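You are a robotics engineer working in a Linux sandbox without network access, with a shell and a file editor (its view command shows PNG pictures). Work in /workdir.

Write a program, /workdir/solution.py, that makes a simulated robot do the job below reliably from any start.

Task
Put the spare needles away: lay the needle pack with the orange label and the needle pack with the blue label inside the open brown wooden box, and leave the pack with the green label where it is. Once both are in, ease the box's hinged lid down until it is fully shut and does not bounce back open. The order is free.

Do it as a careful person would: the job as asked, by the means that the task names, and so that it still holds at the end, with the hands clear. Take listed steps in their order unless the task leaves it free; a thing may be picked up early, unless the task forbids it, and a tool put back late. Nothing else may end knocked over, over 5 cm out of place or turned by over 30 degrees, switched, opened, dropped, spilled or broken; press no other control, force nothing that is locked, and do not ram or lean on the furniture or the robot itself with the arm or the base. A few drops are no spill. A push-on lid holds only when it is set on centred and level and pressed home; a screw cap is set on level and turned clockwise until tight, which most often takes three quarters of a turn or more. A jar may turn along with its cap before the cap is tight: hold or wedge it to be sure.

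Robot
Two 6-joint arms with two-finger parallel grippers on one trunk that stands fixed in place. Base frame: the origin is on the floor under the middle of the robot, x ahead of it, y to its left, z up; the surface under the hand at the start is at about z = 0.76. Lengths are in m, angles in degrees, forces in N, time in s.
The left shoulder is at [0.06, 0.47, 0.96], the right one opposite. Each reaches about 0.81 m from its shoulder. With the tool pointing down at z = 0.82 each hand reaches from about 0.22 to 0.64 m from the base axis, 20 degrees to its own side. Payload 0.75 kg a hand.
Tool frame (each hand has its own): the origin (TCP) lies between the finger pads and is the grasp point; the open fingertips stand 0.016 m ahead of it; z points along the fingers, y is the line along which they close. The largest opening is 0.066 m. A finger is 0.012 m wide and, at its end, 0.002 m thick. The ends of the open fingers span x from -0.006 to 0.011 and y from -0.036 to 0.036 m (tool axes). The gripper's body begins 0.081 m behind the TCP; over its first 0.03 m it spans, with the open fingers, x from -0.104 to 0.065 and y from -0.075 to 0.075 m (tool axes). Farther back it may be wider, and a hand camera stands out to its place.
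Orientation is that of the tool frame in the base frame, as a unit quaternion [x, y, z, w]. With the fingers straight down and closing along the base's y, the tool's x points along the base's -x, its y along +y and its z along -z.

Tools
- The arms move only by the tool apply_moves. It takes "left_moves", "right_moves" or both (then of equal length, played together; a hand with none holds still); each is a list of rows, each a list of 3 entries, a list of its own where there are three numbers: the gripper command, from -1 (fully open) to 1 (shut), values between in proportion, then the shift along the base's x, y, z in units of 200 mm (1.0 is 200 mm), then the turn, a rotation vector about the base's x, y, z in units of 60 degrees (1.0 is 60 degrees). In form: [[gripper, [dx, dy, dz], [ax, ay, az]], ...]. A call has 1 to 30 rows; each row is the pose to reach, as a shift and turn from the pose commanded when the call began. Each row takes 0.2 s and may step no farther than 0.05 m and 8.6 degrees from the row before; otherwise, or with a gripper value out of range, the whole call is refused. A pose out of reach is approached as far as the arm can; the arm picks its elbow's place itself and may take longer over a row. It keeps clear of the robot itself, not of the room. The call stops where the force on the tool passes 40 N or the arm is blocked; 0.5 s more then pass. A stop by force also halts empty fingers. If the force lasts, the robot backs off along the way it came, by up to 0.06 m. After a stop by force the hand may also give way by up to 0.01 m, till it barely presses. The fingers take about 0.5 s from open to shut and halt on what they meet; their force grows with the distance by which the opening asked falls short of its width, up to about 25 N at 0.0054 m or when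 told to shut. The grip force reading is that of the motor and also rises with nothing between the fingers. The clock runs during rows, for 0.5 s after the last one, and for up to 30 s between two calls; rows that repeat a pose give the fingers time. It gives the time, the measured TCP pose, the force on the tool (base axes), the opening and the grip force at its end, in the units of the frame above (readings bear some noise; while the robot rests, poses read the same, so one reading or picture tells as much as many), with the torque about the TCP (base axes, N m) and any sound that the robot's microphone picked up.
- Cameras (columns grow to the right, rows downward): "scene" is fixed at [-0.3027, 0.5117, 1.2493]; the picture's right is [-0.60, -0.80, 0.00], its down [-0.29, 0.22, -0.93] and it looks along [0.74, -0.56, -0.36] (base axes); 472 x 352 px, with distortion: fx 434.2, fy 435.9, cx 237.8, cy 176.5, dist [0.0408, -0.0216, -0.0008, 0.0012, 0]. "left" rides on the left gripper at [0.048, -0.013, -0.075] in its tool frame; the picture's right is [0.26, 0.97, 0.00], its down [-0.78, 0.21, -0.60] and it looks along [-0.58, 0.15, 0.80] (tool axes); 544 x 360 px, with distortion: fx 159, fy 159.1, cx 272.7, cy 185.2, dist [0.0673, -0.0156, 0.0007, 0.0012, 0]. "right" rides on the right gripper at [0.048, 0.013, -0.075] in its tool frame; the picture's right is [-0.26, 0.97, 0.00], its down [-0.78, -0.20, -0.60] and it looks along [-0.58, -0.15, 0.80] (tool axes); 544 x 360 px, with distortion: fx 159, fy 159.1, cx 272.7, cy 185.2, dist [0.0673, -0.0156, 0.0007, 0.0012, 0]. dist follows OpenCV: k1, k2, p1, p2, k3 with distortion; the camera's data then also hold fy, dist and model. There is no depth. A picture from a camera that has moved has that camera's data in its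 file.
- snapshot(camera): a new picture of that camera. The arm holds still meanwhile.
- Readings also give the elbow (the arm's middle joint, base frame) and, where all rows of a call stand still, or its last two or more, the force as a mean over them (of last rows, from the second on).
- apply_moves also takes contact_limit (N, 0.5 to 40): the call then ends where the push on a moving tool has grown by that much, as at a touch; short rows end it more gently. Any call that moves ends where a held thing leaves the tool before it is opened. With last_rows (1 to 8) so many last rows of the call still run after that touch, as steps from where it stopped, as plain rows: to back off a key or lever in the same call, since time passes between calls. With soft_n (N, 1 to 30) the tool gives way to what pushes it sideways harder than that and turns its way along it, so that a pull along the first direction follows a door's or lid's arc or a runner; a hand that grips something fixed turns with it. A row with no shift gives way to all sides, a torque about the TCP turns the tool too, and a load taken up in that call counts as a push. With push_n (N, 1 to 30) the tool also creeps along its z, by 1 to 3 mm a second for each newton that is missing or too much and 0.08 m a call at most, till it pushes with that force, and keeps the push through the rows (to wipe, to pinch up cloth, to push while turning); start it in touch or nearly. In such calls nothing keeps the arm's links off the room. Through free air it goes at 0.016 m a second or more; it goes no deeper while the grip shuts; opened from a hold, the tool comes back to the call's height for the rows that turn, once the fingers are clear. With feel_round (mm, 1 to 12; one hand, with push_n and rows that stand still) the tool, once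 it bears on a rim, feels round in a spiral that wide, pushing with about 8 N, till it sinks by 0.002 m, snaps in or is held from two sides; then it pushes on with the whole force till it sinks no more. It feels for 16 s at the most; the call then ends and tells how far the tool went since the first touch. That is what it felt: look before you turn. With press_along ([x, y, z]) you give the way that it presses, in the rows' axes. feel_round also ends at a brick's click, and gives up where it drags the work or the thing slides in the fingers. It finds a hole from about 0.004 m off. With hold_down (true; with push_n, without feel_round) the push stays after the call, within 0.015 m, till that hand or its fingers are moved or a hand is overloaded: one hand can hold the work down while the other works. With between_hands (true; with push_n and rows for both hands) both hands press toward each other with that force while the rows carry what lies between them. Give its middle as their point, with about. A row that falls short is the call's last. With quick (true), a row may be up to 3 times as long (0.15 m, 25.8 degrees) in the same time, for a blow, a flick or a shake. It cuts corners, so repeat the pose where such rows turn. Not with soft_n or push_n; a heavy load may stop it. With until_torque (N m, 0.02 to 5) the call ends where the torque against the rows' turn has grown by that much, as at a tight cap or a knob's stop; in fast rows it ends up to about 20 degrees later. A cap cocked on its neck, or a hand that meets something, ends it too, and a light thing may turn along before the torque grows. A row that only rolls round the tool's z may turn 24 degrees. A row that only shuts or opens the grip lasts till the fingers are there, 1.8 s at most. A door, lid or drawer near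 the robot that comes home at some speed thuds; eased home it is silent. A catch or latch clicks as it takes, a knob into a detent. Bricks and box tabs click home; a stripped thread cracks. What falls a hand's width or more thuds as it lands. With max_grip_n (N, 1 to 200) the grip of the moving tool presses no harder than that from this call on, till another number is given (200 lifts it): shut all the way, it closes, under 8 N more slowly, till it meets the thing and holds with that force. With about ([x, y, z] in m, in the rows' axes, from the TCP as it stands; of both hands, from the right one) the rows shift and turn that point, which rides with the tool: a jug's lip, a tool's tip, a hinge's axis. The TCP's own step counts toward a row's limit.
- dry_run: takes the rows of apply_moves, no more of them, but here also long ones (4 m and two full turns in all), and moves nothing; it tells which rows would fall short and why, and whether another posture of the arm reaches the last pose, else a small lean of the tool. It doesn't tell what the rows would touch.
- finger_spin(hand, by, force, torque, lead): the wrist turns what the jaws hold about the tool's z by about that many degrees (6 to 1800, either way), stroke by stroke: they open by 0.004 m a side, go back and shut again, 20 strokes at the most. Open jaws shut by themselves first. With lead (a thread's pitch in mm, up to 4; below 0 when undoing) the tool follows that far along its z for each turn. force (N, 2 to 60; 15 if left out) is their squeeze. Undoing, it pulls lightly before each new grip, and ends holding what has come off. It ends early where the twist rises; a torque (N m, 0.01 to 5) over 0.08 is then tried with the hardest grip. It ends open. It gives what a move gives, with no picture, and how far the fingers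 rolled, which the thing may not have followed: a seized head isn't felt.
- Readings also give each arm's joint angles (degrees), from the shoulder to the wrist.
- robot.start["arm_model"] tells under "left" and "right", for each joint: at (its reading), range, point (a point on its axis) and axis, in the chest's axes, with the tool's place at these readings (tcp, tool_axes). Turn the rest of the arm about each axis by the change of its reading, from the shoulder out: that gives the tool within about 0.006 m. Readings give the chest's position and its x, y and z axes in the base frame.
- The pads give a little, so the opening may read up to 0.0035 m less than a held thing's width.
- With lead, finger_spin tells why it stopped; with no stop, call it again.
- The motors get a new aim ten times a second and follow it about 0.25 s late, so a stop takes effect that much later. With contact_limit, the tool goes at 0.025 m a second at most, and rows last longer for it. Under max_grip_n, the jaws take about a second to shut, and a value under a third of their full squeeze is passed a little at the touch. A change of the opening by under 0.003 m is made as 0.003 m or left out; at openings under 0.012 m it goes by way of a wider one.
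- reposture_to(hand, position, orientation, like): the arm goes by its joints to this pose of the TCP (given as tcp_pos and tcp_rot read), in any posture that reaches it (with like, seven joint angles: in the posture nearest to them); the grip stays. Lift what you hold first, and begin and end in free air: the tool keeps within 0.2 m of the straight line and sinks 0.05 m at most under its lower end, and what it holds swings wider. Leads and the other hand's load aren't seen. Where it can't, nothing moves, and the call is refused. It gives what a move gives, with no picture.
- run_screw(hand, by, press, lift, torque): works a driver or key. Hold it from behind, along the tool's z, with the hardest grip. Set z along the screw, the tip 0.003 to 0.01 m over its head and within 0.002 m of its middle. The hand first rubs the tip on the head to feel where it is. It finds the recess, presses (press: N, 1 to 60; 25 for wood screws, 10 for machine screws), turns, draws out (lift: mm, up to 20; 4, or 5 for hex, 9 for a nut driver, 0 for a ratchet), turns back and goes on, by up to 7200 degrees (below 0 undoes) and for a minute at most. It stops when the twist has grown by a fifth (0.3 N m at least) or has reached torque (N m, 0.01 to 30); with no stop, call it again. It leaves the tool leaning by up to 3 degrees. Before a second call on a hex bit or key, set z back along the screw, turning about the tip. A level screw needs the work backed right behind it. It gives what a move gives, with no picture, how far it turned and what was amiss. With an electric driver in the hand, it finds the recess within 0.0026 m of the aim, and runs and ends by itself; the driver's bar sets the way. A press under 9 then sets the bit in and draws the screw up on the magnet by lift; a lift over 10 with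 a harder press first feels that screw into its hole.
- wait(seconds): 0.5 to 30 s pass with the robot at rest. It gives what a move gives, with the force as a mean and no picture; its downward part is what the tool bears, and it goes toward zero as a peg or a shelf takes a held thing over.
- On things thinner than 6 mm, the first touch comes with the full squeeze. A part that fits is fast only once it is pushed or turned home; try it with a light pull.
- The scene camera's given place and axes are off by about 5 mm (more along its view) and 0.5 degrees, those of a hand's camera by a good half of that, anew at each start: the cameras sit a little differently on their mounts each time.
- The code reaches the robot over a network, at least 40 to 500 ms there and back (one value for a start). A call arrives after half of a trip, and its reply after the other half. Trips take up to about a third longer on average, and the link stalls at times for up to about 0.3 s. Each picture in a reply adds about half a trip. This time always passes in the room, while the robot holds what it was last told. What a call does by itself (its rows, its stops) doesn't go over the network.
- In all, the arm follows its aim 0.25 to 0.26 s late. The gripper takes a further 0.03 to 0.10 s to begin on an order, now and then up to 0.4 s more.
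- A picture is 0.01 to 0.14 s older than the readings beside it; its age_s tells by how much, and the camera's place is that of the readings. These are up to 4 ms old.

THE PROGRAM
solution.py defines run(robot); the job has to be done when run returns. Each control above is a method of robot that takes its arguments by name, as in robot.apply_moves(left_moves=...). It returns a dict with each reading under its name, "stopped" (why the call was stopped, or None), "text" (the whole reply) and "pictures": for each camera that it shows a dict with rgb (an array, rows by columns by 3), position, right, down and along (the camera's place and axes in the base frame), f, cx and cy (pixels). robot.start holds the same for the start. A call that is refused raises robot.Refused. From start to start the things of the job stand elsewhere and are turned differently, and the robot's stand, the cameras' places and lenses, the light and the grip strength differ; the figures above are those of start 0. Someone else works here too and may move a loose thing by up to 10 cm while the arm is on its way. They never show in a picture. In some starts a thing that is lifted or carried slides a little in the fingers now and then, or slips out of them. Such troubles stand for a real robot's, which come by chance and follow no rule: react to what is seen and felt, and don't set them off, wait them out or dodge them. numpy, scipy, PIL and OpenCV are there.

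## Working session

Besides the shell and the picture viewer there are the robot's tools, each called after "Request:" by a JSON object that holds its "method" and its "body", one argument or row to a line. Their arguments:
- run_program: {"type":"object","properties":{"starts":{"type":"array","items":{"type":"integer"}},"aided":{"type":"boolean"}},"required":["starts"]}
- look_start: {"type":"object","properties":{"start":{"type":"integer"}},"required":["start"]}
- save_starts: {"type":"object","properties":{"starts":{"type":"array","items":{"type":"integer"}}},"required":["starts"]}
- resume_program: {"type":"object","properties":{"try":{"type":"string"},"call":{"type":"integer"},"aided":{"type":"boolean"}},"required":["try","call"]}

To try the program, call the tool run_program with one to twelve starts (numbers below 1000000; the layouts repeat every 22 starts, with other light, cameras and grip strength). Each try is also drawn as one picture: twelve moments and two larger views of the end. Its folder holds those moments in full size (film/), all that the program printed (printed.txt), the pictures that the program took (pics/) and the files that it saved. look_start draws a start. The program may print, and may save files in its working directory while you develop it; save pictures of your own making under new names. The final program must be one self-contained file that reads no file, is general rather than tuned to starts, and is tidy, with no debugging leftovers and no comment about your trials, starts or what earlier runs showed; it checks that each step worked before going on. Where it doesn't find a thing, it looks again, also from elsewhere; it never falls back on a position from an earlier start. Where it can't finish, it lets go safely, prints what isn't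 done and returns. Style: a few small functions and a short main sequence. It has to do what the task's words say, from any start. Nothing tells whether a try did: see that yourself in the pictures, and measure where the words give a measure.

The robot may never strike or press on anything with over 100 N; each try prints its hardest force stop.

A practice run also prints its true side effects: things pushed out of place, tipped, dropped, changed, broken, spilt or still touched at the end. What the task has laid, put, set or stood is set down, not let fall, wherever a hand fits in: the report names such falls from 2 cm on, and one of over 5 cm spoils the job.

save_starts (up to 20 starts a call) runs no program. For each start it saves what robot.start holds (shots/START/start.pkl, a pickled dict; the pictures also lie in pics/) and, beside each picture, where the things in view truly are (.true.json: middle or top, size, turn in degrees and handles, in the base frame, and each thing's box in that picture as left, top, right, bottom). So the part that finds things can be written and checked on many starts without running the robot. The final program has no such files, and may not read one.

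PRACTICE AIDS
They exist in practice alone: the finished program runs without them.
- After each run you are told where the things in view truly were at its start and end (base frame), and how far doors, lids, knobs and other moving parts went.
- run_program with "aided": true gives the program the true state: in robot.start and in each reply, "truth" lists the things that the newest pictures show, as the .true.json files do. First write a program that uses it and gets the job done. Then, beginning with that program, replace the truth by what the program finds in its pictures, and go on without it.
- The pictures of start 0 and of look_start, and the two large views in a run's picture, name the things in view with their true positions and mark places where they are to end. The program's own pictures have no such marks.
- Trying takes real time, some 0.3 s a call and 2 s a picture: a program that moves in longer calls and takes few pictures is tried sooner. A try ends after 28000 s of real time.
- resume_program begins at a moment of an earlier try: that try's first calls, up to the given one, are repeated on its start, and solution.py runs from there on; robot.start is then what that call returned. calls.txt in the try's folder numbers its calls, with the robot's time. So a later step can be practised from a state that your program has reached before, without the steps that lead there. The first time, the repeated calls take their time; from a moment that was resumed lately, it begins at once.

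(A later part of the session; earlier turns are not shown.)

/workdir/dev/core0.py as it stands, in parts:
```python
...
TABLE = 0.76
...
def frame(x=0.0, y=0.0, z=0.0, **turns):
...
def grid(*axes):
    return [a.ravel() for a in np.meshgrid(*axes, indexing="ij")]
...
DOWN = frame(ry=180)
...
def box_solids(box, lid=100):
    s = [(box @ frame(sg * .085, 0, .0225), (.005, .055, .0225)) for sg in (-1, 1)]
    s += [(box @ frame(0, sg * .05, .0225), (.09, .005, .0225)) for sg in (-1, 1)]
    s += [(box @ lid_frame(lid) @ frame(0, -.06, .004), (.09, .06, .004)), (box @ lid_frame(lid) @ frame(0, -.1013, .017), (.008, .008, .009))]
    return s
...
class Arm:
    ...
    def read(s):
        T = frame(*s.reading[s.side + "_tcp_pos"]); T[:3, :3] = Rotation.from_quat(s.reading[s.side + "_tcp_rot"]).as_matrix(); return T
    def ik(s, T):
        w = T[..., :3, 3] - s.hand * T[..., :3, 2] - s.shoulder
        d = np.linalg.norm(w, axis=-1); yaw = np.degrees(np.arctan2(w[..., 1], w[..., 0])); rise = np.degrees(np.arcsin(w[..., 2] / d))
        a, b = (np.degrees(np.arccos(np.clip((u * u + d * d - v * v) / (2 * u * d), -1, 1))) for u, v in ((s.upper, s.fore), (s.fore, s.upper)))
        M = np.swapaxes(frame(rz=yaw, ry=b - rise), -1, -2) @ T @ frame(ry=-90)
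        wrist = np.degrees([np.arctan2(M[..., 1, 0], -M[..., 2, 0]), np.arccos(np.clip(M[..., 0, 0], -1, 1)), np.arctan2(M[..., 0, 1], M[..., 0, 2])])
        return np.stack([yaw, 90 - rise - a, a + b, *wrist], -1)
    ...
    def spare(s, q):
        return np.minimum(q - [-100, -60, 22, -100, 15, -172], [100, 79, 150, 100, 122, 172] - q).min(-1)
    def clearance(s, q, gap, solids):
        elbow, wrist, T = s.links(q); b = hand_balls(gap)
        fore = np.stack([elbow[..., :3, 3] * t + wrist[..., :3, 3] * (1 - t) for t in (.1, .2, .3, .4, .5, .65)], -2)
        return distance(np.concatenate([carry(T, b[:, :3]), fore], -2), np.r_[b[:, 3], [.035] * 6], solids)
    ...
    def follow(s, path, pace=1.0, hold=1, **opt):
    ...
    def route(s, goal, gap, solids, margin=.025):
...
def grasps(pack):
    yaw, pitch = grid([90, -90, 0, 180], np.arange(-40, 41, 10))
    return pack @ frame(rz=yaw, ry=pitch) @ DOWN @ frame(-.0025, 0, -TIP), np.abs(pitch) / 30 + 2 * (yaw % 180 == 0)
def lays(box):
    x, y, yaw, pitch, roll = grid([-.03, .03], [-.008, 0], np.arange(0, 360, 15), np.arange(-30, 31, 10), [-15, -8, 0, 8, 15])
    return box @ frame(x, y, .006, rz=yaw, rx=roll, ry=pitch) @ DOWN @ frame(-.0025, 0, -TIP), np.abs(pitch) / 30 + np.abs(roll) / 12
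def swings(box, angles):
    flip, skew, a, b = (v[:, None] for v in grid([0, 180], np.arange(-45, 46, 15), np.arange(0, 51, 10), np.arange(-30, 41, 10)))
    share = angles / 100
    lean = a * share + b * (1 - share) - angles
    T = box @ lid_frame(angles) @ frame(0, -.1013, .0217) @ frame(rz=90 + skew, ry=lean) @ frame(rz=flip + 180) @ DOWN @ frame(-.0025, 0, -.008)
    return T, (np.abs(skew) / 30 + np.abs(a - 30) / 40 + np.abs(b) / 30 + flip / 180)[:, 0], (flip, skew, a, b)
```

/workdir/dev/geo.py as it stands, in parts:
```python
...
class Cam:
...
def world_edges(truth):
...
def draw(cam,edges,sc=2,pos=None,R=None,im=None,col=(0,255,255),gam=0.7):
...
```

View /workdir/dev/a.png

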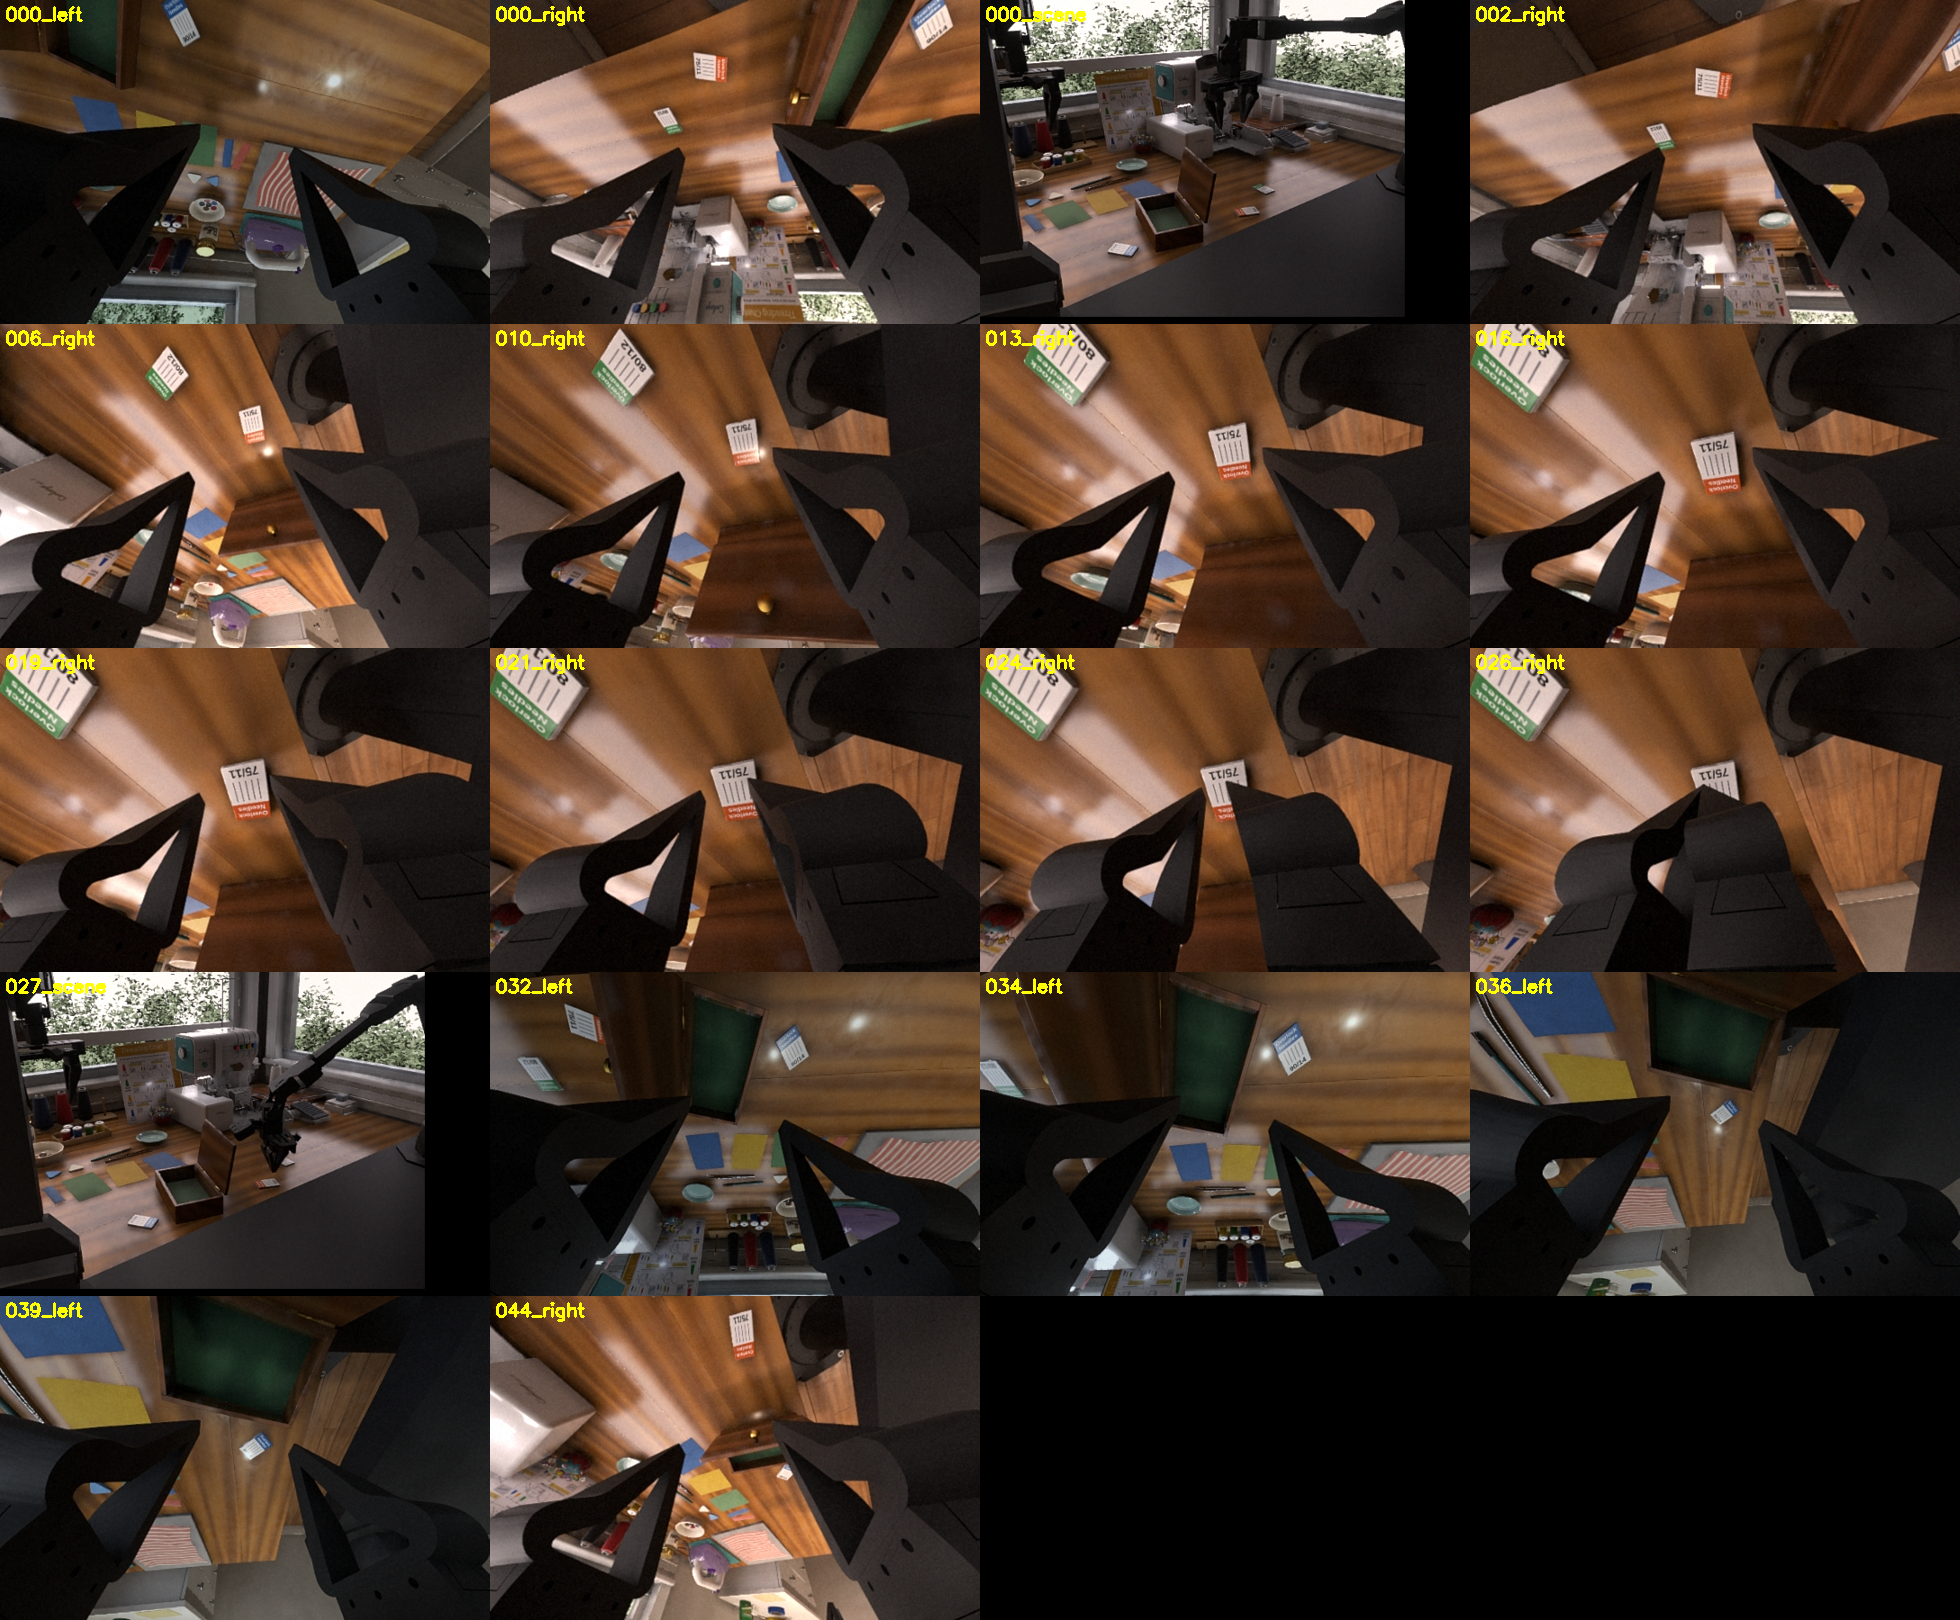

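```bash
cd /workdir && cat > dev/collect.py <<'EOF'
LOG = []
TH = {}
def note(reply):
    for t in reply.get("truth", []):
        TH[(t["name"], tuple(t.get("centre", t.get("top", [0]))))] = t
def snap(robot, A, tag, goal=None):
    r = robot.snapshot(camera=A.side); note(r)
    LOG.append(dict(tag=tag, side=A.side, pic=r["pictures"][A.side], reading={k: v for k, v in A.reading.items() if k not in ("pictures", "truth", "text", "arm_model")}, goal=goal))
def go(A, T, sol, gap=.066, direct=False):
    q = A.ik(T)
    if A.spare(q) < 0: return False
    if direct: path = [q]
    else:
        path, c = A.route(q, gap, sol)
        if c < .012: print("no route", c); return False
    return A.follow(path)
def run(robot):
    arms = {s: Arm(robot, s) for s in ("left", "right")}; note(robot.start)
    sg = {"left": 1, "right": -1}
    park = lambda A: frame(.33, sg[A.side] * .42, 1.05) @ DOWN
    for A in arms.values():
        go(A, frame(.33, sg[A.side] * .18, 1.05) @ DOWN, [], direct=True); snap(robot, A, "survey1")
    for A in arms.values():
        go(A, park(A), [], direct=True); snap(robot, A, "park")
    if not [t for t in TH.values() if t["name"] == "needle box" and "centre" in t and t["centre"][0] < .55]:
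        A = arms["right"]
        go(A, frame(.5, -.42, 1.03, rz=-30) @ DOWN, [], direct=True); snap(robot, A, "survey2")
    b = [t for t in TH.values() if t["name"] == "needle box" and "centre" in t][0]; box = frame(*b["centre"][:2], TABLE, rz=b["yaw"])
    packs = sorted([t for t in TH.values() if t["name"] == "needle pack" and t["yaw"] not in (-90, -135)], key=lambda t: t["centre"][1])
    sol = box_solids(box) + [(frame(.4, 0, TABLE - .1), (1, 1, .1))]
    for A in arms.values():
        def best(T, cost, gap, need=.015):
            q = A.ik(T); sp = A.spare(q).min(1); c = A.clearance(q, gap, sol[:-1]).min(1)
            tot = cost + np.maximum(0, 10 - sp) / 5 + np.maximum(0, .03 - c) / .01 + 99 * ((sp < 0) | (c < need)); i = tot.argmin()
            return T[i] if tot[i] < 50 else None
        for t in packs:
            T, c = grasps(frame(*t["centre"][:2], TABLE, rz=t["yaw"]))
            T = best(np.stack([frame(z=h) @ T for h in (.11, .035)], 1), c, .066)
            if T is not None and go(A, T[0], sol):
                snap(robot, A, "pack.11", T[0]); go(A, T[1], sol, direct=True); snap(robot, A, "pack.035", T[1]); go(A, T[0], sol, direct=True)
        T, c = lays(box); T = best(np.stack([frame(z=h) @ T for h in (.15, .075)], 1), c, .066)
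        if T is not None and go(A, T[0], sol):
            snap(robot, A, "lay.15", T[0]); go(A, T[1], sol, direct=True); snap(robot, A, "lay.075", T[1]); go(A, T[0], sol, direct=True)
        ang = np.array([100, 50, 0.]); T, c, par = swings(box, ang); c = c + 99 * (A.spare(A.ik(T)).min(1) < 0)
        T = best(np.stack([frame(z=h) @ T[:, 0] @ frame(z=-k) for h, k in ((.04, .06), (.01, .04))], 1), c, .04, .012)
        if T is not None and go(A, T[0], sol):
            snap(robot, A, "knob.1", T[0]); go(A, T[1], sol, direct=True); snap(robot, A, "knob.05", T[1]); go(A, T[0], sol, direct=True)
        for yaw, pitch, roll, x, y in ((50, 0, 0, .42, .2), (-50, 0, 0, .42, .2), (0, -25, 0, .42, .15), (-sg[A.side] * 40, -20, 20, .45, .1)):
            T = frame(x, sg[A.side] * y, .99, rz=yaw, ry=pitch, rx=roll) @ DOWN
            if go(A, T, sol): snap(robot, A, "free", T)
        go(A, park(A), sol)
    pickle.dump(dict(log=LOG, truth=list(TH.values()), model=robot.start["arm_model"]), open("log.pkl", "wb"))
EOF
cat dev/core0.py dev/collect.py > solution.py; python3 -c "import solution"
```

```text
(no output)
```

Request:
{"method": "run_program", "body": {
  "starts": [0,4,12,18],
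  "aided": true
}}

```text
start 0: the program ran to its end; ended at 114 s after 59 calls; force stops 0; side effects: none; picture: runs/007_start0/film.png
truly, at the start (base frame, m): needle pack middle [0.317, -0.122, 0.763], turned -21.0 degrees; needle box top [0.38, 0.077, 0.766], turned 165.0 degrees; needle pack middle [0.355, 0.206, 0.763], turned 127.0 degrees; needle box lid middle [0.361, 0.009, 0.864], turned to 100.0 degrees (shut 0.0, open 100.0); needle box middle [0.38, 0.077, 0.782], turned 165.0 degrees; needle pack middle [0.385, -0.252, 0.763], turned -90.0 degrees; fabric offcut middle [0.595, 0.322, 0.761], its own corners [[0.547, 0.332, 0.761], [0.551, 0.308, 0.761], [0.643, 0.313, 0.761], [0.638, 0.338, 0.761]], 100% lying open; fabric offcut middle [0.594, 0.361, 0.761], its own corners [[0.55, 0.383, 0.761], [0.548, 0.359, 0.761], [0.638, 0.341, 0.761], [0.64, 0.365, 0.761]], 100% lying open; jersey swatch middle [0.59, 0.244, 0.76], its own corners [[0.525, 0.285, 0.76], [0.529, 0.2, 0.76], [0.654, 0.204, 0.76], [0.65, 0.288, 0.76]], 100% lying open; woven swatch middle [0.59, 0.019, 0.761], its own corners [[0.524, 0.059, 0.761], [0.53, -0.026, 0.761], [0.655, -0.02, 0.761], [0.649, 0.064, 0.761]], 100% lying open; woven swatch middle [0.595, 0.134, 0.761], its own corners [[0.536, 0.183, 0.761], [0.529, 0.099, 0.761], [0.653, 0.085, 0.761], [0.66, 0.169, 0.761]], 100% lying open; tailors chalk middle [0.702, 0.296, 0.763], turned -60.0 degrees; tailors chalk middle [0.703, 0.235, 0.763], turned -90.0 degrees; needle air button middle [0.746, -0.24, 0.983], slid to -0.0 (shut 0.0, open 0.003); striped fabric middle [0.667, 0.586, 0.773], its own corners [[0.543, 0.731, 0.773], [0.546, 0.457, 0.775], [0.774, 0.45, 0.773], [0.77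, 0.723, 0.773]], 100% lying open; tweezers middle [0.688, 0.08, 0.764], turned -90.0 degrees
truly, at the end (base frame, m): needle pack middle [0.317, -0.122, 0.763], turned -21.0 degrees; needle box top [0.38, 0.077, 0.766], turned 165.0 degrees; needle pack middle [0.355, 0.206, 0.763], turned 127.0 degrees; needle box lid middle [0.361, 0.009, 0.864], turned to 100.0 degrees (shut 0.0, open 100.0); needle pack middle [0.385, -0.252, 0.763], turned -90.0 degrees; fabric offcut middle [0.594, 0.361, 0.761], its own corners [[0.55, 0.383, 0.761], [0.548, 0.359, 0.761], [0.638, 0.341, 0.761], [0.64, 0.365, 0.761]], 100% lying open; yellow tension dial middle [0.741, -0.425, 1.026], turned to -0.0 degrees (shut -60.0, open 60.0); green tension dial middle [0.741, -0.398, 1.026], turned to -0.0 degrees (shut -60.0, open 60.0); blue tension dial middle [0.741, -0.451, 1.026], turned to -0.0 degrees (shut -60.0, open 60.0); pedal middle [0.592, -0.6, 0.797], turned to -0.0 degrees (shut 0.0, open 12.0); fabric offcut middle [0.595, 0.322, 0.761], its own corners [[0.547, 0.332, 0.761], [0.551, 0.308, 0.761], [0.643, 0.313, 0.761], [0.638, 0.338, 0.761]], 100% lying open; red tension dial middle [0.741, -0.372, 1.026], turned to -0.0 degrees (shut -60.0, open 60.0); foot control middle [0.592, -0.6, 0.769], turned -90.0 degrees; front cover middle [0.667, -0.43, 0.786], turned to 90.0 degrees (shut 0.0, open 90.0); jersey swatch middle [0.59, 0.244, 0.76], its own corners [[0.525, 0.285, 0.76], [0.529, 0.2, 0.76], [0.654, 0.204, 0.76], [0.65, 0.288, 0.76]], 100% lying open; needle box middle [0.38, 0.077, 0.782], turned 165.0 degrees
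truly, parts that move: needle box lid turns from 0 (shut) to 100 (open) degrees: 100 at the start, 100 to 100 on the way, 100 at the end; needle air button slides from 0 (shut) to 3 (open) mm: -0 at the start, -0 to -0 on the way, -0 at the end; tweezer leg turns from 0 (shut) to 5 (open) degrees: -0 at the start, -0 to -0 on the way, -0 at the end; pedal turns from 0 (shut) to 12 (open) degrees: -0 at the start, -0 to -0 on the way, -0 at the end; yellow tension dial turns from -60 (shut) to 60 (open) degrees: -0 at the start, -0 to -0 on the way, -0 at the end; blue tension dial turns from -60 (shut) to 60 (open) degrees: -0 at the start, -0 to -0 on the way, -0 at the end; green tension dial turns from -60 (shut) to 60 (open) degrees: -0 at the start, -0 to -0 on the way, -0 at the end; red tension dial turns from -60 (shut) to 60 (open) degrees: -0 at the start, -0 to -0 on the way, -0 at the end

start 4: the program ran to its end; ended at 114 s after 56 calls; force stops 0; side effects: none; picture: runs/007_start4/film.png
truly, at the start (base frame, m): needle pack middle [0.435, -0.225, 0.763], turned -109.0 degrees; needle box top [0.37, -0.072, 0.766], turned 22.0 degrees; needle pack middle [0.355, 0.162, 0.763], turned 149.0 degrees; needle box lid middle [0.344, -0.007, 0.864], turned to 100.0 degrees (shut 0.0, open 100.0); needle box middle [0.37, -0.072, 0.782], turned 22.0 degrees; woven swatch middle [0.59, 0.019, 0.761], its own corners [[0.524, 0.059, 0.761], [0.53, -0.026, 0.761], [0.655, -0.02, 0.761], [0.649, 0.064, 0.761]], 100% lying open; woven swatch middle [0.595, 0.134, 0.761], its own corners [[0.536, 0.183, 0.761], [0.529, 0.099, 0.761], [0.653, 0.085, 0.761], [0.66, 0.169, 0.761]], 100% lying open; needle pack middle [0.385, -0.326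, 0.763], turned -90.0 degrees; jersey swatch middle [0.59, 0.244, 0.76], its own corners [[0.525, 0.285, 0.76], [0.529, 0.2, 0.76], [0.654, 0.203, 0.76], [0.65, 0.288, 0.76]], 100% lying open; tweezer leg middle [0.682, 0.088, 0.764], turned to -0.0 degrees (shut 0.0, open 5.0); tweezers middle [0.688, 0.08, 0.764], turned -90.0 degrees; fabric offcut middle [0.595, 0.322, 0.761], its own corners [[0.547, 0.332, 0.761], [0.551, 0.308, 0.761], [0.643, 0.313, 0.761], [0.638, 0.338, 0.761]], 100% lying open; lint brush middle [0.721, 0.118, 0.765], turned -85.0 degrees
truly, at the end (base frame, m): needle pack middle [0.435, -0.225, 0.763], turned -109.0 degrees; needle box top [0.37, -0.072, 0.766], turned 22.0 degrees; needle pack middle [0.355, 0.162, 0.763], turned 149.0 degrees; needle box lid middle [0.344, -0.007, 0.864], turned to 100.0 degrees (shut 0.0, open 100.0); needle pack middle [0.385, -0.326, 0.763], turned -90.0 degrees; fabric offcut middle [0.594, 0.361, 0.761], its own corners [[0.55, 0.383, 0.761], [0.548, 0.358, 0.761], [0.638, 0.34, 0.761], [0.64, 0.365, 0.761]], 100% lying open; fabric offcut middle [0.595, 0.322, 0.761], its own corners [[0.547, 0.332, 0.761], [0.551, 0.308, 0.761], [0.643, 0.313, 0.761], [0.638, 0.338, 0.761]], 100% lying open; yellow tension dial middle [0.74, -0.425, 1.026], turned to -0.0 degrees (shut -60.0, open 60.0); green tension dial middle [0.74, -0.399, 1.026], turned to -0.0 degrees (shut -60.0, open 60.0); blue tension dial middle [0.74, -0.451, 1.026], turned to -0.0 degrees (shut -60.0, open 60.0); pedal middle [0.592, -0.6, 0.797], turned to -0.0 degrees (shut 0.0, open 12.0); red tension dial middle [0.74, -0.372, 1.026], turned to -0.0 degrees (shut -60.0, open 60.0); foot control middle [0.592, -0.6, 0.769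], turned -90.0 degrees; jersey swatch middle [0.59, 0.244, 0.76], its own corners [[0.525, 0.285, 0.76], [0.529, 0.2, 0.76], [0.654, 0.203, 0.76], [0.65, 0.288, 0.76]], 100% lying open; front cover middle [0.667, -0.43, 0.786], turned to 90.0 degrees (shut 0.0, open 90.0); needle box middle [0.37, -0.072, 0.782], turned 22.0 degrees
truly, parts that move: needle box lid turns from 0 (shut) to 100 (open) degrees: 100 at the start, 100 to 100 on the way, 100 at the end; tweezer leg turns from 0 (shut) to 5 (open) degrees: -0 at the start, -0 to -0 on the way, -0 at the end; needle air button slides from 0 (shut) to 3 (open) mm: -0 at the start, -0 to -0 on the way, -0 at the end; pedal turns from 0 (shut) to 12 (open) degrees: -0 at the start, -0 to -0 on the way, -0 at the end; yellow tension dial turns from -60 (shut) to 60 (open) degrees: -0 at the start, -0 to -0 on the way, -0 at the end; green tension dial turns from -60 (shut) to 60 (open) degrees: -0 at the start, -0 to -0 on the way, -0 at the end; blue tension dial turns from -60 (shut) to 60 (open) degrees: -0 at the start, -0 to -0 on the way, -0 at the end; red tension dial turns from -60 (shut) to 60 (open) degrees: -0 at the start, -0 to -0 on the way, -0 at the end

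start 12: the program ran to its end; ended at 111 s after 60 calls; force stops 0; side effects: none; picture: runs/007_start12/film.png
truly, at the start (base frame, m): needle pack middle [0.483, -0.207, 0.763], turned 14.0 degrees; needle box top [0.413, -0.021, 0.766], turned 18.0 degrees; needle pack middle [0.488, 0.155, 0.763], turned -70.0 degrees; needle box lid middle [0.391, 0.046, 0.864], turned to 100.0 degrees (shut 0.0, open 100.0); needle box middle [0.413, -0.021, 0.782], turned 18.0 degrees; needle pack middle [0.35, -0.3, 0.763], turned -90.0 degrees; woven swatch middle [0.59, 0.119, 0.761], its own corners [[0.524, 0.159, 0.761], [0.53, 0.074, 0.761], [0.655, 0.08, 0.761], [0.649, 0.164, 0.761]], 100% lying open; woven swatch middle [0.595, 0.234, 0.761], its own corners [[0.536, 0.283, 0.761], [0.529, 0.199, 0.761], [0.653, 0.185, 0.761], [0.66, 0.269, 0.761]], 100% lying open; needle air button middle [0.746, -0.14, 0.983], slid to -0.0 (shut 0.0, open 0.003); red tension dial middle [0.741, -0.272, 1.026], turned to -0.0 degrees (shut -60.0, open 60.0); jersey swatch middle [0.59, 0.344, 0.76], its own corners [[0.525, 0.385, 0.76], [0.529, 0.3, 0.76], [0.654, 0.304, 0.76], [0.65, 0.388, 0.76]], 100% lying open; green tension dial middle [0.741, -0.298, 1.026], turned to -0.0 degrees (shut -60.0, open 60.0); tweezer leg middle [0.682, 0.188, 0.764], turned to -0.0 degrees (shut 0.0, open 5.0); yellow tension dial middle [0.741, -0.325, 1.026], turned to -0.0 degrees (shut -60.0, open 60.0)
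truly, at the end (base frame, m): needle pack middle [0.483, -0.207, 0.763], turned 14.0 degrees; needle box top [0.413, -0.021, 0.766], turned 18.0 degrees; needle pack middle [0.488, 0.155, 0.763], turned -70.0 degrees; needle box lid middle [0.391, 0.046, 0.864], turned to 100.0 degrees (shut 0.0, open 100.0); needle pack middle [0.35, -0.3, 0.763], turned -90.0 degrees; pedal middle [0.592, -0.5, 0.797], turned to -0.0 degrees (shut 0.0, open 12.0); foot control middle [0.592, -0.5, 0.769], turned -90.0 degrees; fabric offcut middle [0.595, 0.422, 0.761], its own corners [[0.547, 0.432, 0.761], [0.551, 0.408, 0.761], [0.643, 0.413, 0.761], [0.638, 0.438, 0.761]], 100% lying open; fabric offcut middle [0.594, 0.461, 0.761], its own corners [[0.55, 0.483, 0.761], [0.548, 0.459, 0.761], [0.638, 0.441, 0.761], [0.64, 0.465, 0.761]], 100% lying open; jersey swatch middle [0.59, 0.344, 0.76], its own corners [[0.525, 0.385, 0.76], [0.529, 0.3, 0.76], [0.654, 0.304, 0.76], [0.65, 0.388, 0.76]], 100% lying open; blue tension dial middle [0.741, -0.351, 1.026], turned to -0.0 degrees (shut -60.0, open 60.0); yellow tension dial middle [0.741, -0.325, 1.026], turned to -0.0 degrees (shut -60.0, open 60.0); green tension dial middle [0.741, -0.298, 1.026], turned to -0.0 degrees (shut -60.0, open 60.0); red tension dial middle [0.741, -0.272, 1.026], turned to -0.0 degrees (shut -60.0, open 60.0); front cover middle [0.667, -0.33, 0.786], turned to 90.0 degrees (shut 0.0, open 90.0); woven swatch middle [0.595, 0.234, 0.761], its own corners [[0.536, 0.283, 0.761], [0.529, 0.199, 0.761], [0.653, 0.185, 0.761], [0.66, 0.269, 0.761]], 100% lying open
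truly, parts that move: needle box lid turns from 0 (shut) to 100 (open) degrees: 100 at the start, 100 to 100 on the way, 100 at the end; needle air button slides from 0 (shut) to 3 (open) mm: -0 at the start, -0 to -0 on the way, -0 at the end; red tension dial turns from -60 (shut) to 60 (open) degrees: -0 at the start, -0 to -0 on the way, -0 at the end; green tension dial turns from -60 (shut) to 60 (open) degrees: -0 at the start, -0 to -0 on the way, -0 at the end; tweezer leg turns from 0 (shut) to 5 (open) degrees: -0 at the start, -0 to -0 on the way, -0 at the end; yellow tension dial turns from -60 (shut) to 60 (open) degrees: -0 at the start, -0 to -0 on the way, -0 at the end; blue tension dial turns from -60 (shut) to 60 (open) degrees: -0 at the start, -0 to -0 on the way, -0 at the end; front cover turns from 0 (shut) to 90 (open) degrees: 90 at the start, 90 to 90 on the way, 90 at the end

start 18: the program ran to its end; ended at 128 s after 55 calls; force stops 0; side effects: none; picture: runs/007_start18/film.png
truly, at the start (base frame, m): needle pack middle [0.395, -0.204, 0.763], turned 79.0 degrees; needle box top [0.38, 0.062, 0.766], turned -89.0 degrees; needle pack middle [0.436, 0.228, 0.763], turned -149.0 degrees; needle box lid middle [0.451, 0.063, 0.864], turned to 100.0 degrees (shut 0.0, open 100.0); needle box middle [0.38, 0.062, 0.782], turned -89.0 degrees; needle pack middle [0.385, -0.261, 0.763], turned -90.0 degrees; woven swatch middle [0.595, 0.234, 0.761], its own corners [[0.536, 0.283, 0.761], [0.529, 0.199, 0.761], [0.653, 0.185, 0.761], [0.66, 0.269, 0.761]], 100% lying open; woven swatch middle [0.59, 0.119, 0.761], its own corners [[0.524, 0.159, 0.761], [0.53, 0.074, 0.761], [0.655, 0.08, 0.761],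 [0.649, 0.164, 0.761]], 100% lying open; jersey swatch middle [0.59, 0.344, 0.76], its own corners [[0.525, 0.385, 0.76], [0.529, 0.3, 0.76], [0.654, 0.304, 0.76], [0.65, 0.388, 0.76]], 100% lying open; tweezer leg middle [0.682, 0.188, 0.764], turned to -0.0 degrees (shut 0.0, open 5.0); tweezers middle [0.688, 0.18, 0.764], turned -90.0 degrees; fabric offcut middle [0.595, 0.422, 0.761], its own corners [[0.547, 0.432, 0.761], [0.551, 0.408, 0.761], [0.643, 0.413, 0.761], [0.638, 0.438, 0.761]], 100% lying open; needle air button middle [0.746, -0.14, 0.983], slid to -0.0 (shut 0.0, open 0.003); lint brush middle [0.721, 0.219, 0.765], turned -85.0 degrees; tailors chalk middle [0.703, 0.335, 0.763], turned -90.0 degrees; red tension dial middle [0.741, -0.272, 1.026], turned to -0.0 degrees (shut -60.0, open 60.0)
truly, at the end (base frame, m): needle pack middle [0.395, -0.204, 0.763], turned 79.0 degrees; needle box top [0.38, 0.062, 0.766], turned -89.0 degrees; needle pack middle [0.436, 0.228, 0.763], turned -149.0 degrees; needle box lid middle [0.451, 0.063, 0.864], turned to 100.0 degrees (shut 0.0, open 100.0); needle pack middle [0.385, -0.261, 0.763], turned -90.0 degrees; pedal middle [0.592, -0.5, 0.797], turned to -0.0 degrees (shut 0.0, open 12.0); foot control middle [0.592, -0.5, 0.769], turned -90.0 degrees; fabric offcut middle [0.595, 0.422, 0.761], its own corners [[0.547, 0.432, 0.761], [0.551, 0.408, 0.761], [0.643, 0.413, 0.761], [0.638, 0.438, 0.761]], 100% lying open; fabric offcut middle [0.594, 0.461, 0.761], its own corners [[0.55, 0.483, 0.761], [0.548, 0.459, 0.761], [0.638, 0.441, 0.761], [0.64, 0.465, 0.761]], 100% lying open; jersey swatch middle [0.59, 0.344, 0.76], its own corners [[0.525, 0.385, 0.76], [0.529, 0.3, 0.76], [0.654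, 0.304, 0.76], [0.65, 0.388, 0.76]], 100% lying open; blue tension dial middle [0.741, -0.351, 1.026], turned to -0.0 degrees (shut -60.0, open 60.0); yellow tension dial middle [0.741, -0.325, 1.026], turned to -0.0 degrees (shut -60.0, open 60.0); green tension dial middle [0.741, -0.298, 1.026], turned to -0.0 degrees (shut -60.0, open 60.0); red tension dial middle [0.741, -0.272, 1.026], turned to -0.0 degrees (shut -60.0, open 60.0); front cover middle [0.667, -0.33, 0.786], turned to 90.0 degrees (shut 0.0, open 90.0); serger plug middle [0.585, -0.685, 0.801], turned -90.0 degrees
truly, parts that move: needle box lid turns from 0 (shut) to 100 (open) degrees: 100 at the start, 100 to 100 on the way, 100 at the end; tweezer leg turns from 0 (shut) to 5 (open) degrees: -0 at the start, -0 to -0 on the way, -0 at the end; needle air button slides from 0 (shut) to 3 (open) mm: -0 at the start, -0 to -0 on the way, -0 at the end; red tension dial turns from -60 (shut) to 60 (open) degrees: -0 at the start, -0 to -0 on the way, -0 at the end; green tension dial turns from -60 (shut) to 60 (open) degrees: -0 at the start, -0 to -0 on the way, -0 at the end; needle bar slides from 0 (shut) to 25 (open) mm: 0 at the start, 0 to 0 on the way, 0 at the end; front cover turns from 0 (shut) to 90 (open) degrees: 90 at the start, 90 to 90 on the way, 90 at the end; yellow tension dial turns from -60 (shut) to 60 (open) degrees: -0 at the start, -0 to -0 on the way, -0 at the end
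```

```bash
cd /workdir && cat > dev/v1.py <<'EOF'
import sys
from core0 import *
import geo
D=pickle.load(open(f'runs/{sys.argv[1]}/log.pkl','rb'))
E=geo.world_edges(D['truth'])
ims=[]
for L in D['log']:
    if L['tag'] in sys.argv[2:]: continue
    cam=geo.Cam(L['pic']); im=geo.draw(cam,E,sc=1); cv2.putText(im,L['side']+' '+L['tag'],(5,350),0,.6,(0,255,255),2); ims.append(im[:, 40:-40])
    if L['goal'] is not None:
        r=L['reading']; print(L['side'],L['tag'],np.round((np.array(r[L['side']+'_tcp_pos'])-L['goal'][:3,3])*1000,1), np.round((Rotation.from_quat(r[L['side']+'_tcp_rot'])*Rotation.from_matrix(L['goal'][:3,:3]).inv()).as_rotvec(degrees=True),1))
cv2.imwrite('dev/a.png',geo.grid(ims,4))
EOF
python3 dev/v1.py 007_start4 free park
```

```text
left pack.11 [-5.  -0.2 -1.5] [-0.1  1.9  0.1]
left pack.035 [ 0.6  1.9 -0.3] [ 0.3  0.  -0.1]
left knob.1 [ 2.7 -2.8  1.3] [ 1.7 -1.   1.2]
left knob.05 [-0.2 -3.4 11.6] [-1.  -0.6 -0.1]
right pack.11 [-2.2 -2.9 -2.7] [-0.9  0.2 -0.1]
right pack.035 [-0.4  0.8 -0.6] [ 0.  -0.5 -0. ]
right pack.11 [ 0.5 -0.1 -3.2] [-0.5  1.2  0.8]
right pack.035 [ 1.4  1.1 -0.2] [ 0.4 -0.1  0.1]
right lay.15 [-0.2  1.3 23.2] [-2.6 -1.8 -0.1]
right lay.075 [-2.6 -3.7 -4. ] [-0.6  0.9 -0.5]
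right knob.1 [1.8 4.  9.4] [-0.5 -1.9  0.6]
right knob.05 [ -1.8   1.6 -12.6] [-1.5  0.   0.4]
```

View /workdir/dev/a.png

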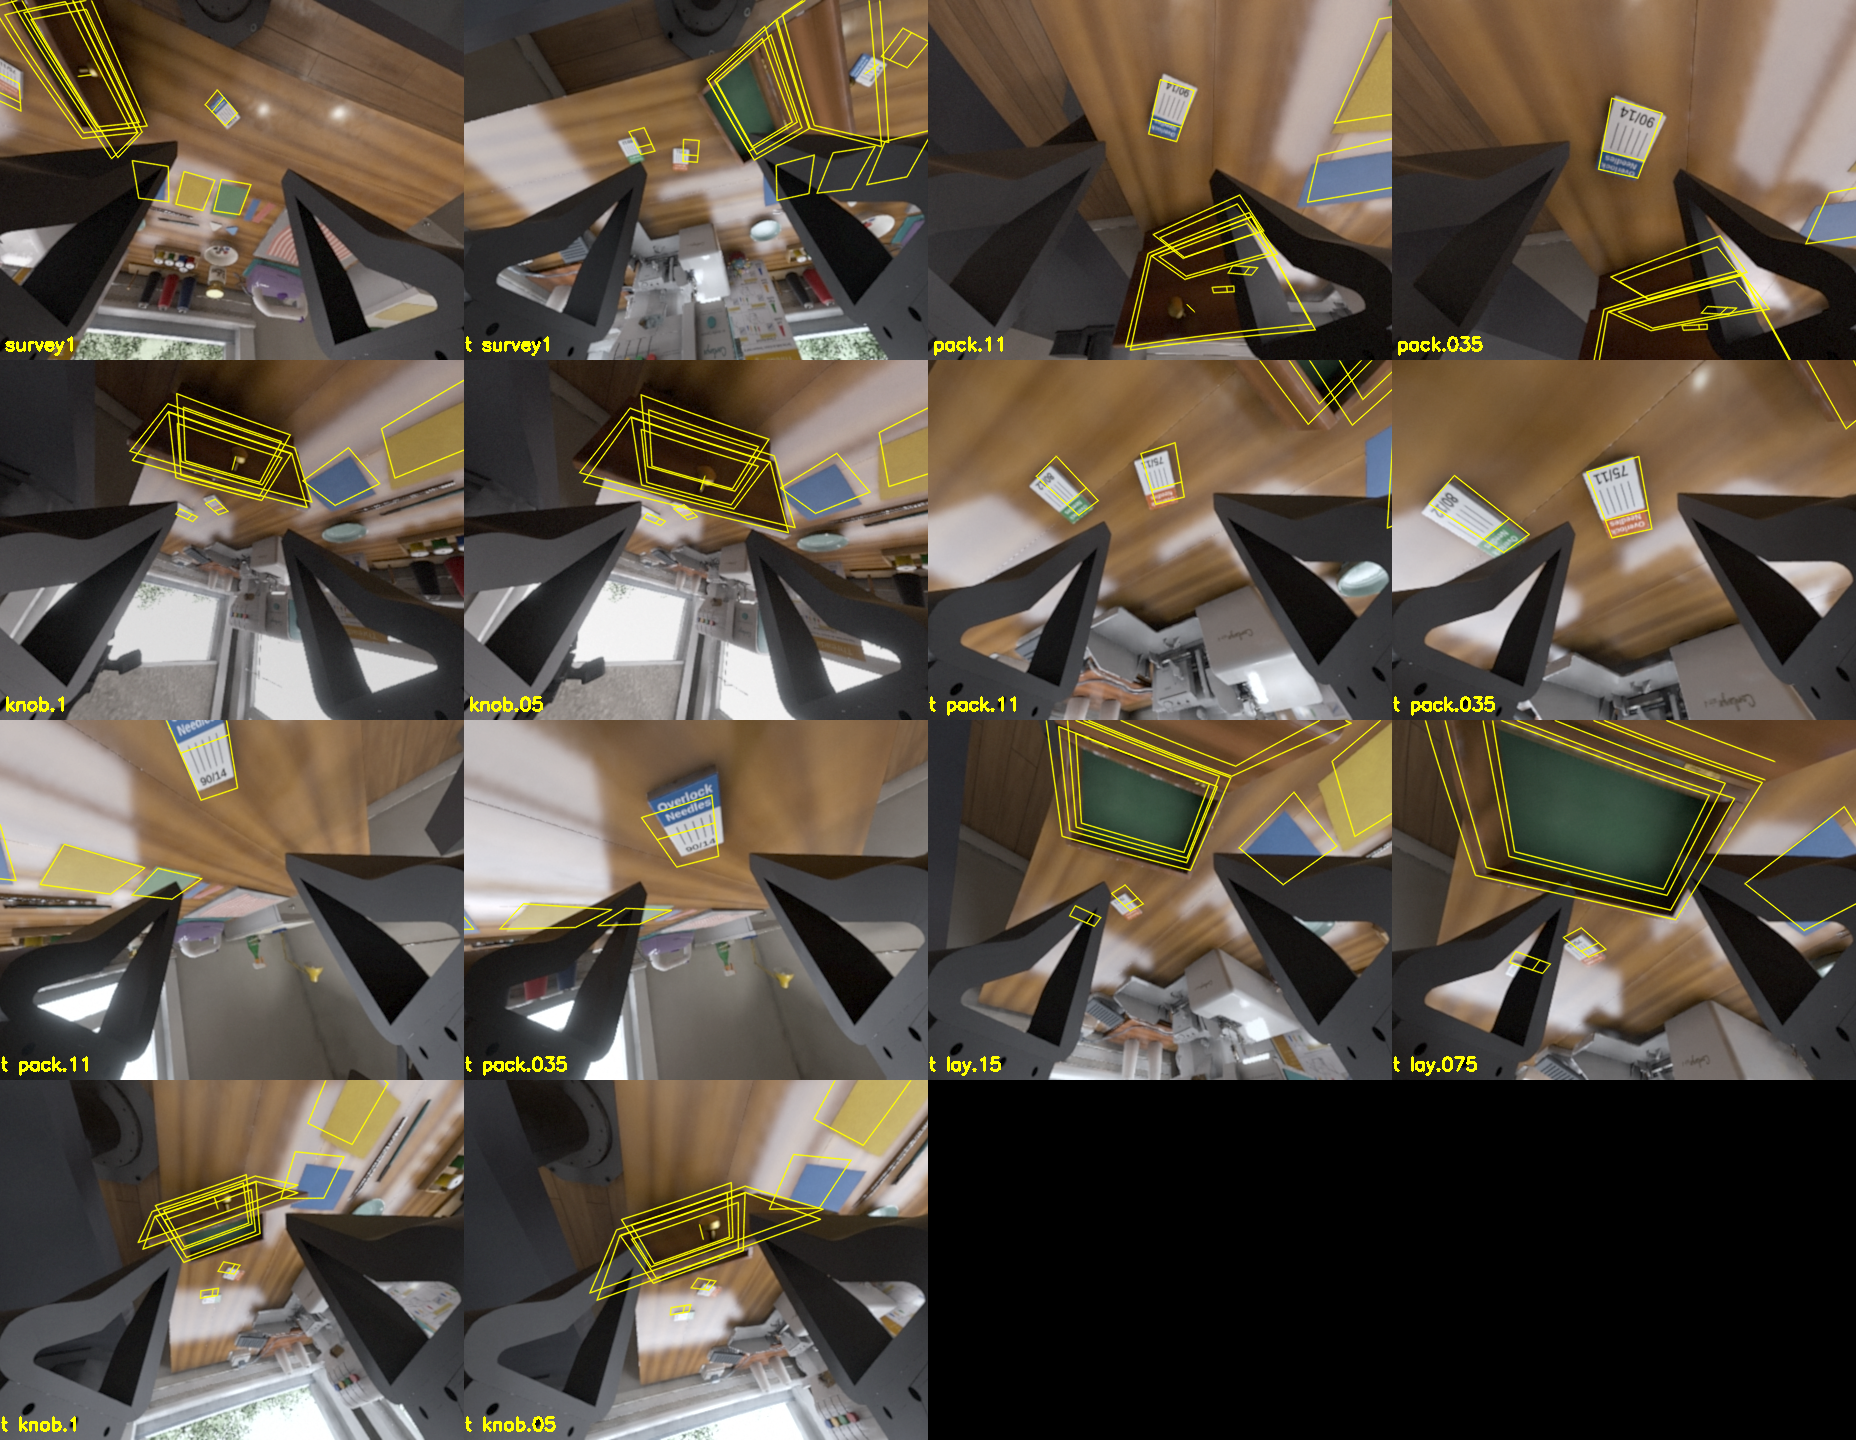

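```bash
cd /workdir && cat > dev/v2.py <<'EOF'
from core0 import *
import geo
ims=[]
for side in ('left','right'):
    acc=[];M=[]
    for s in range(40):
        st=pickle.load(open(f'shots/{s}/start.pkl','rb')); c=geo.Cam(st['pictures'][side])
        T=frame(*st[side+'_tcp_pos']); T[:3,:3]=Rotation.from_quat(st[side+'_tcp_rot']).as_matrix()
        C=frame(*c.pos); C[:3,:3]=c.R; m=np.linalg.inv(T)@C
        M.append(np.r_[m[:3,3]*1000,Rotation.from_matrix(m[:3,:3]).as_rotvec(degrees=True),c.f,c.c,c.dist[:2]])
        if s in (1,4,9): ims.append(cv2.resize((255*(c.rgb[90:300,110:440,::-1]/255.)**.55).astype(np.uint8),None,fx=2,fy=2,interpolation=cv2.INTER_CUBIC))
    print(side,np.round(np.mean(M,0),2),np.round(np.std(M,0),2),sep='\n')
cv2.imwrite('dev/a.png',geo.grid(ims,3))
EOF
python3 dev/v2.py
```

```text
left
[ 4.826e+01 -1.264e+01 -7.592e+01 -3.114e+01 -2.398e+01  7.243e+01
  1.590e+02  1.591e+02  2.727e+02  1.852e+02  7.000e-02 -2.000e-02]
[0.53 0.42 0.21 0.07 0.07 0.07 0.   0.   0.   0.   0.   0.  ]
right
[ 4.8130e+01  1.2740e+01 -7.4260e+01 -2.5640e+01 -3.3370e+01  1.0079e+02
  1.5900e+02  1.5910e+02  2.7270e+02  1.8520e+02  7.0000e-02 -2.0000e-02]
[0.3  0.39 0.2  0.09 0.07 0.07 0.   0.   0.   0.   0.   0.  ]
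```

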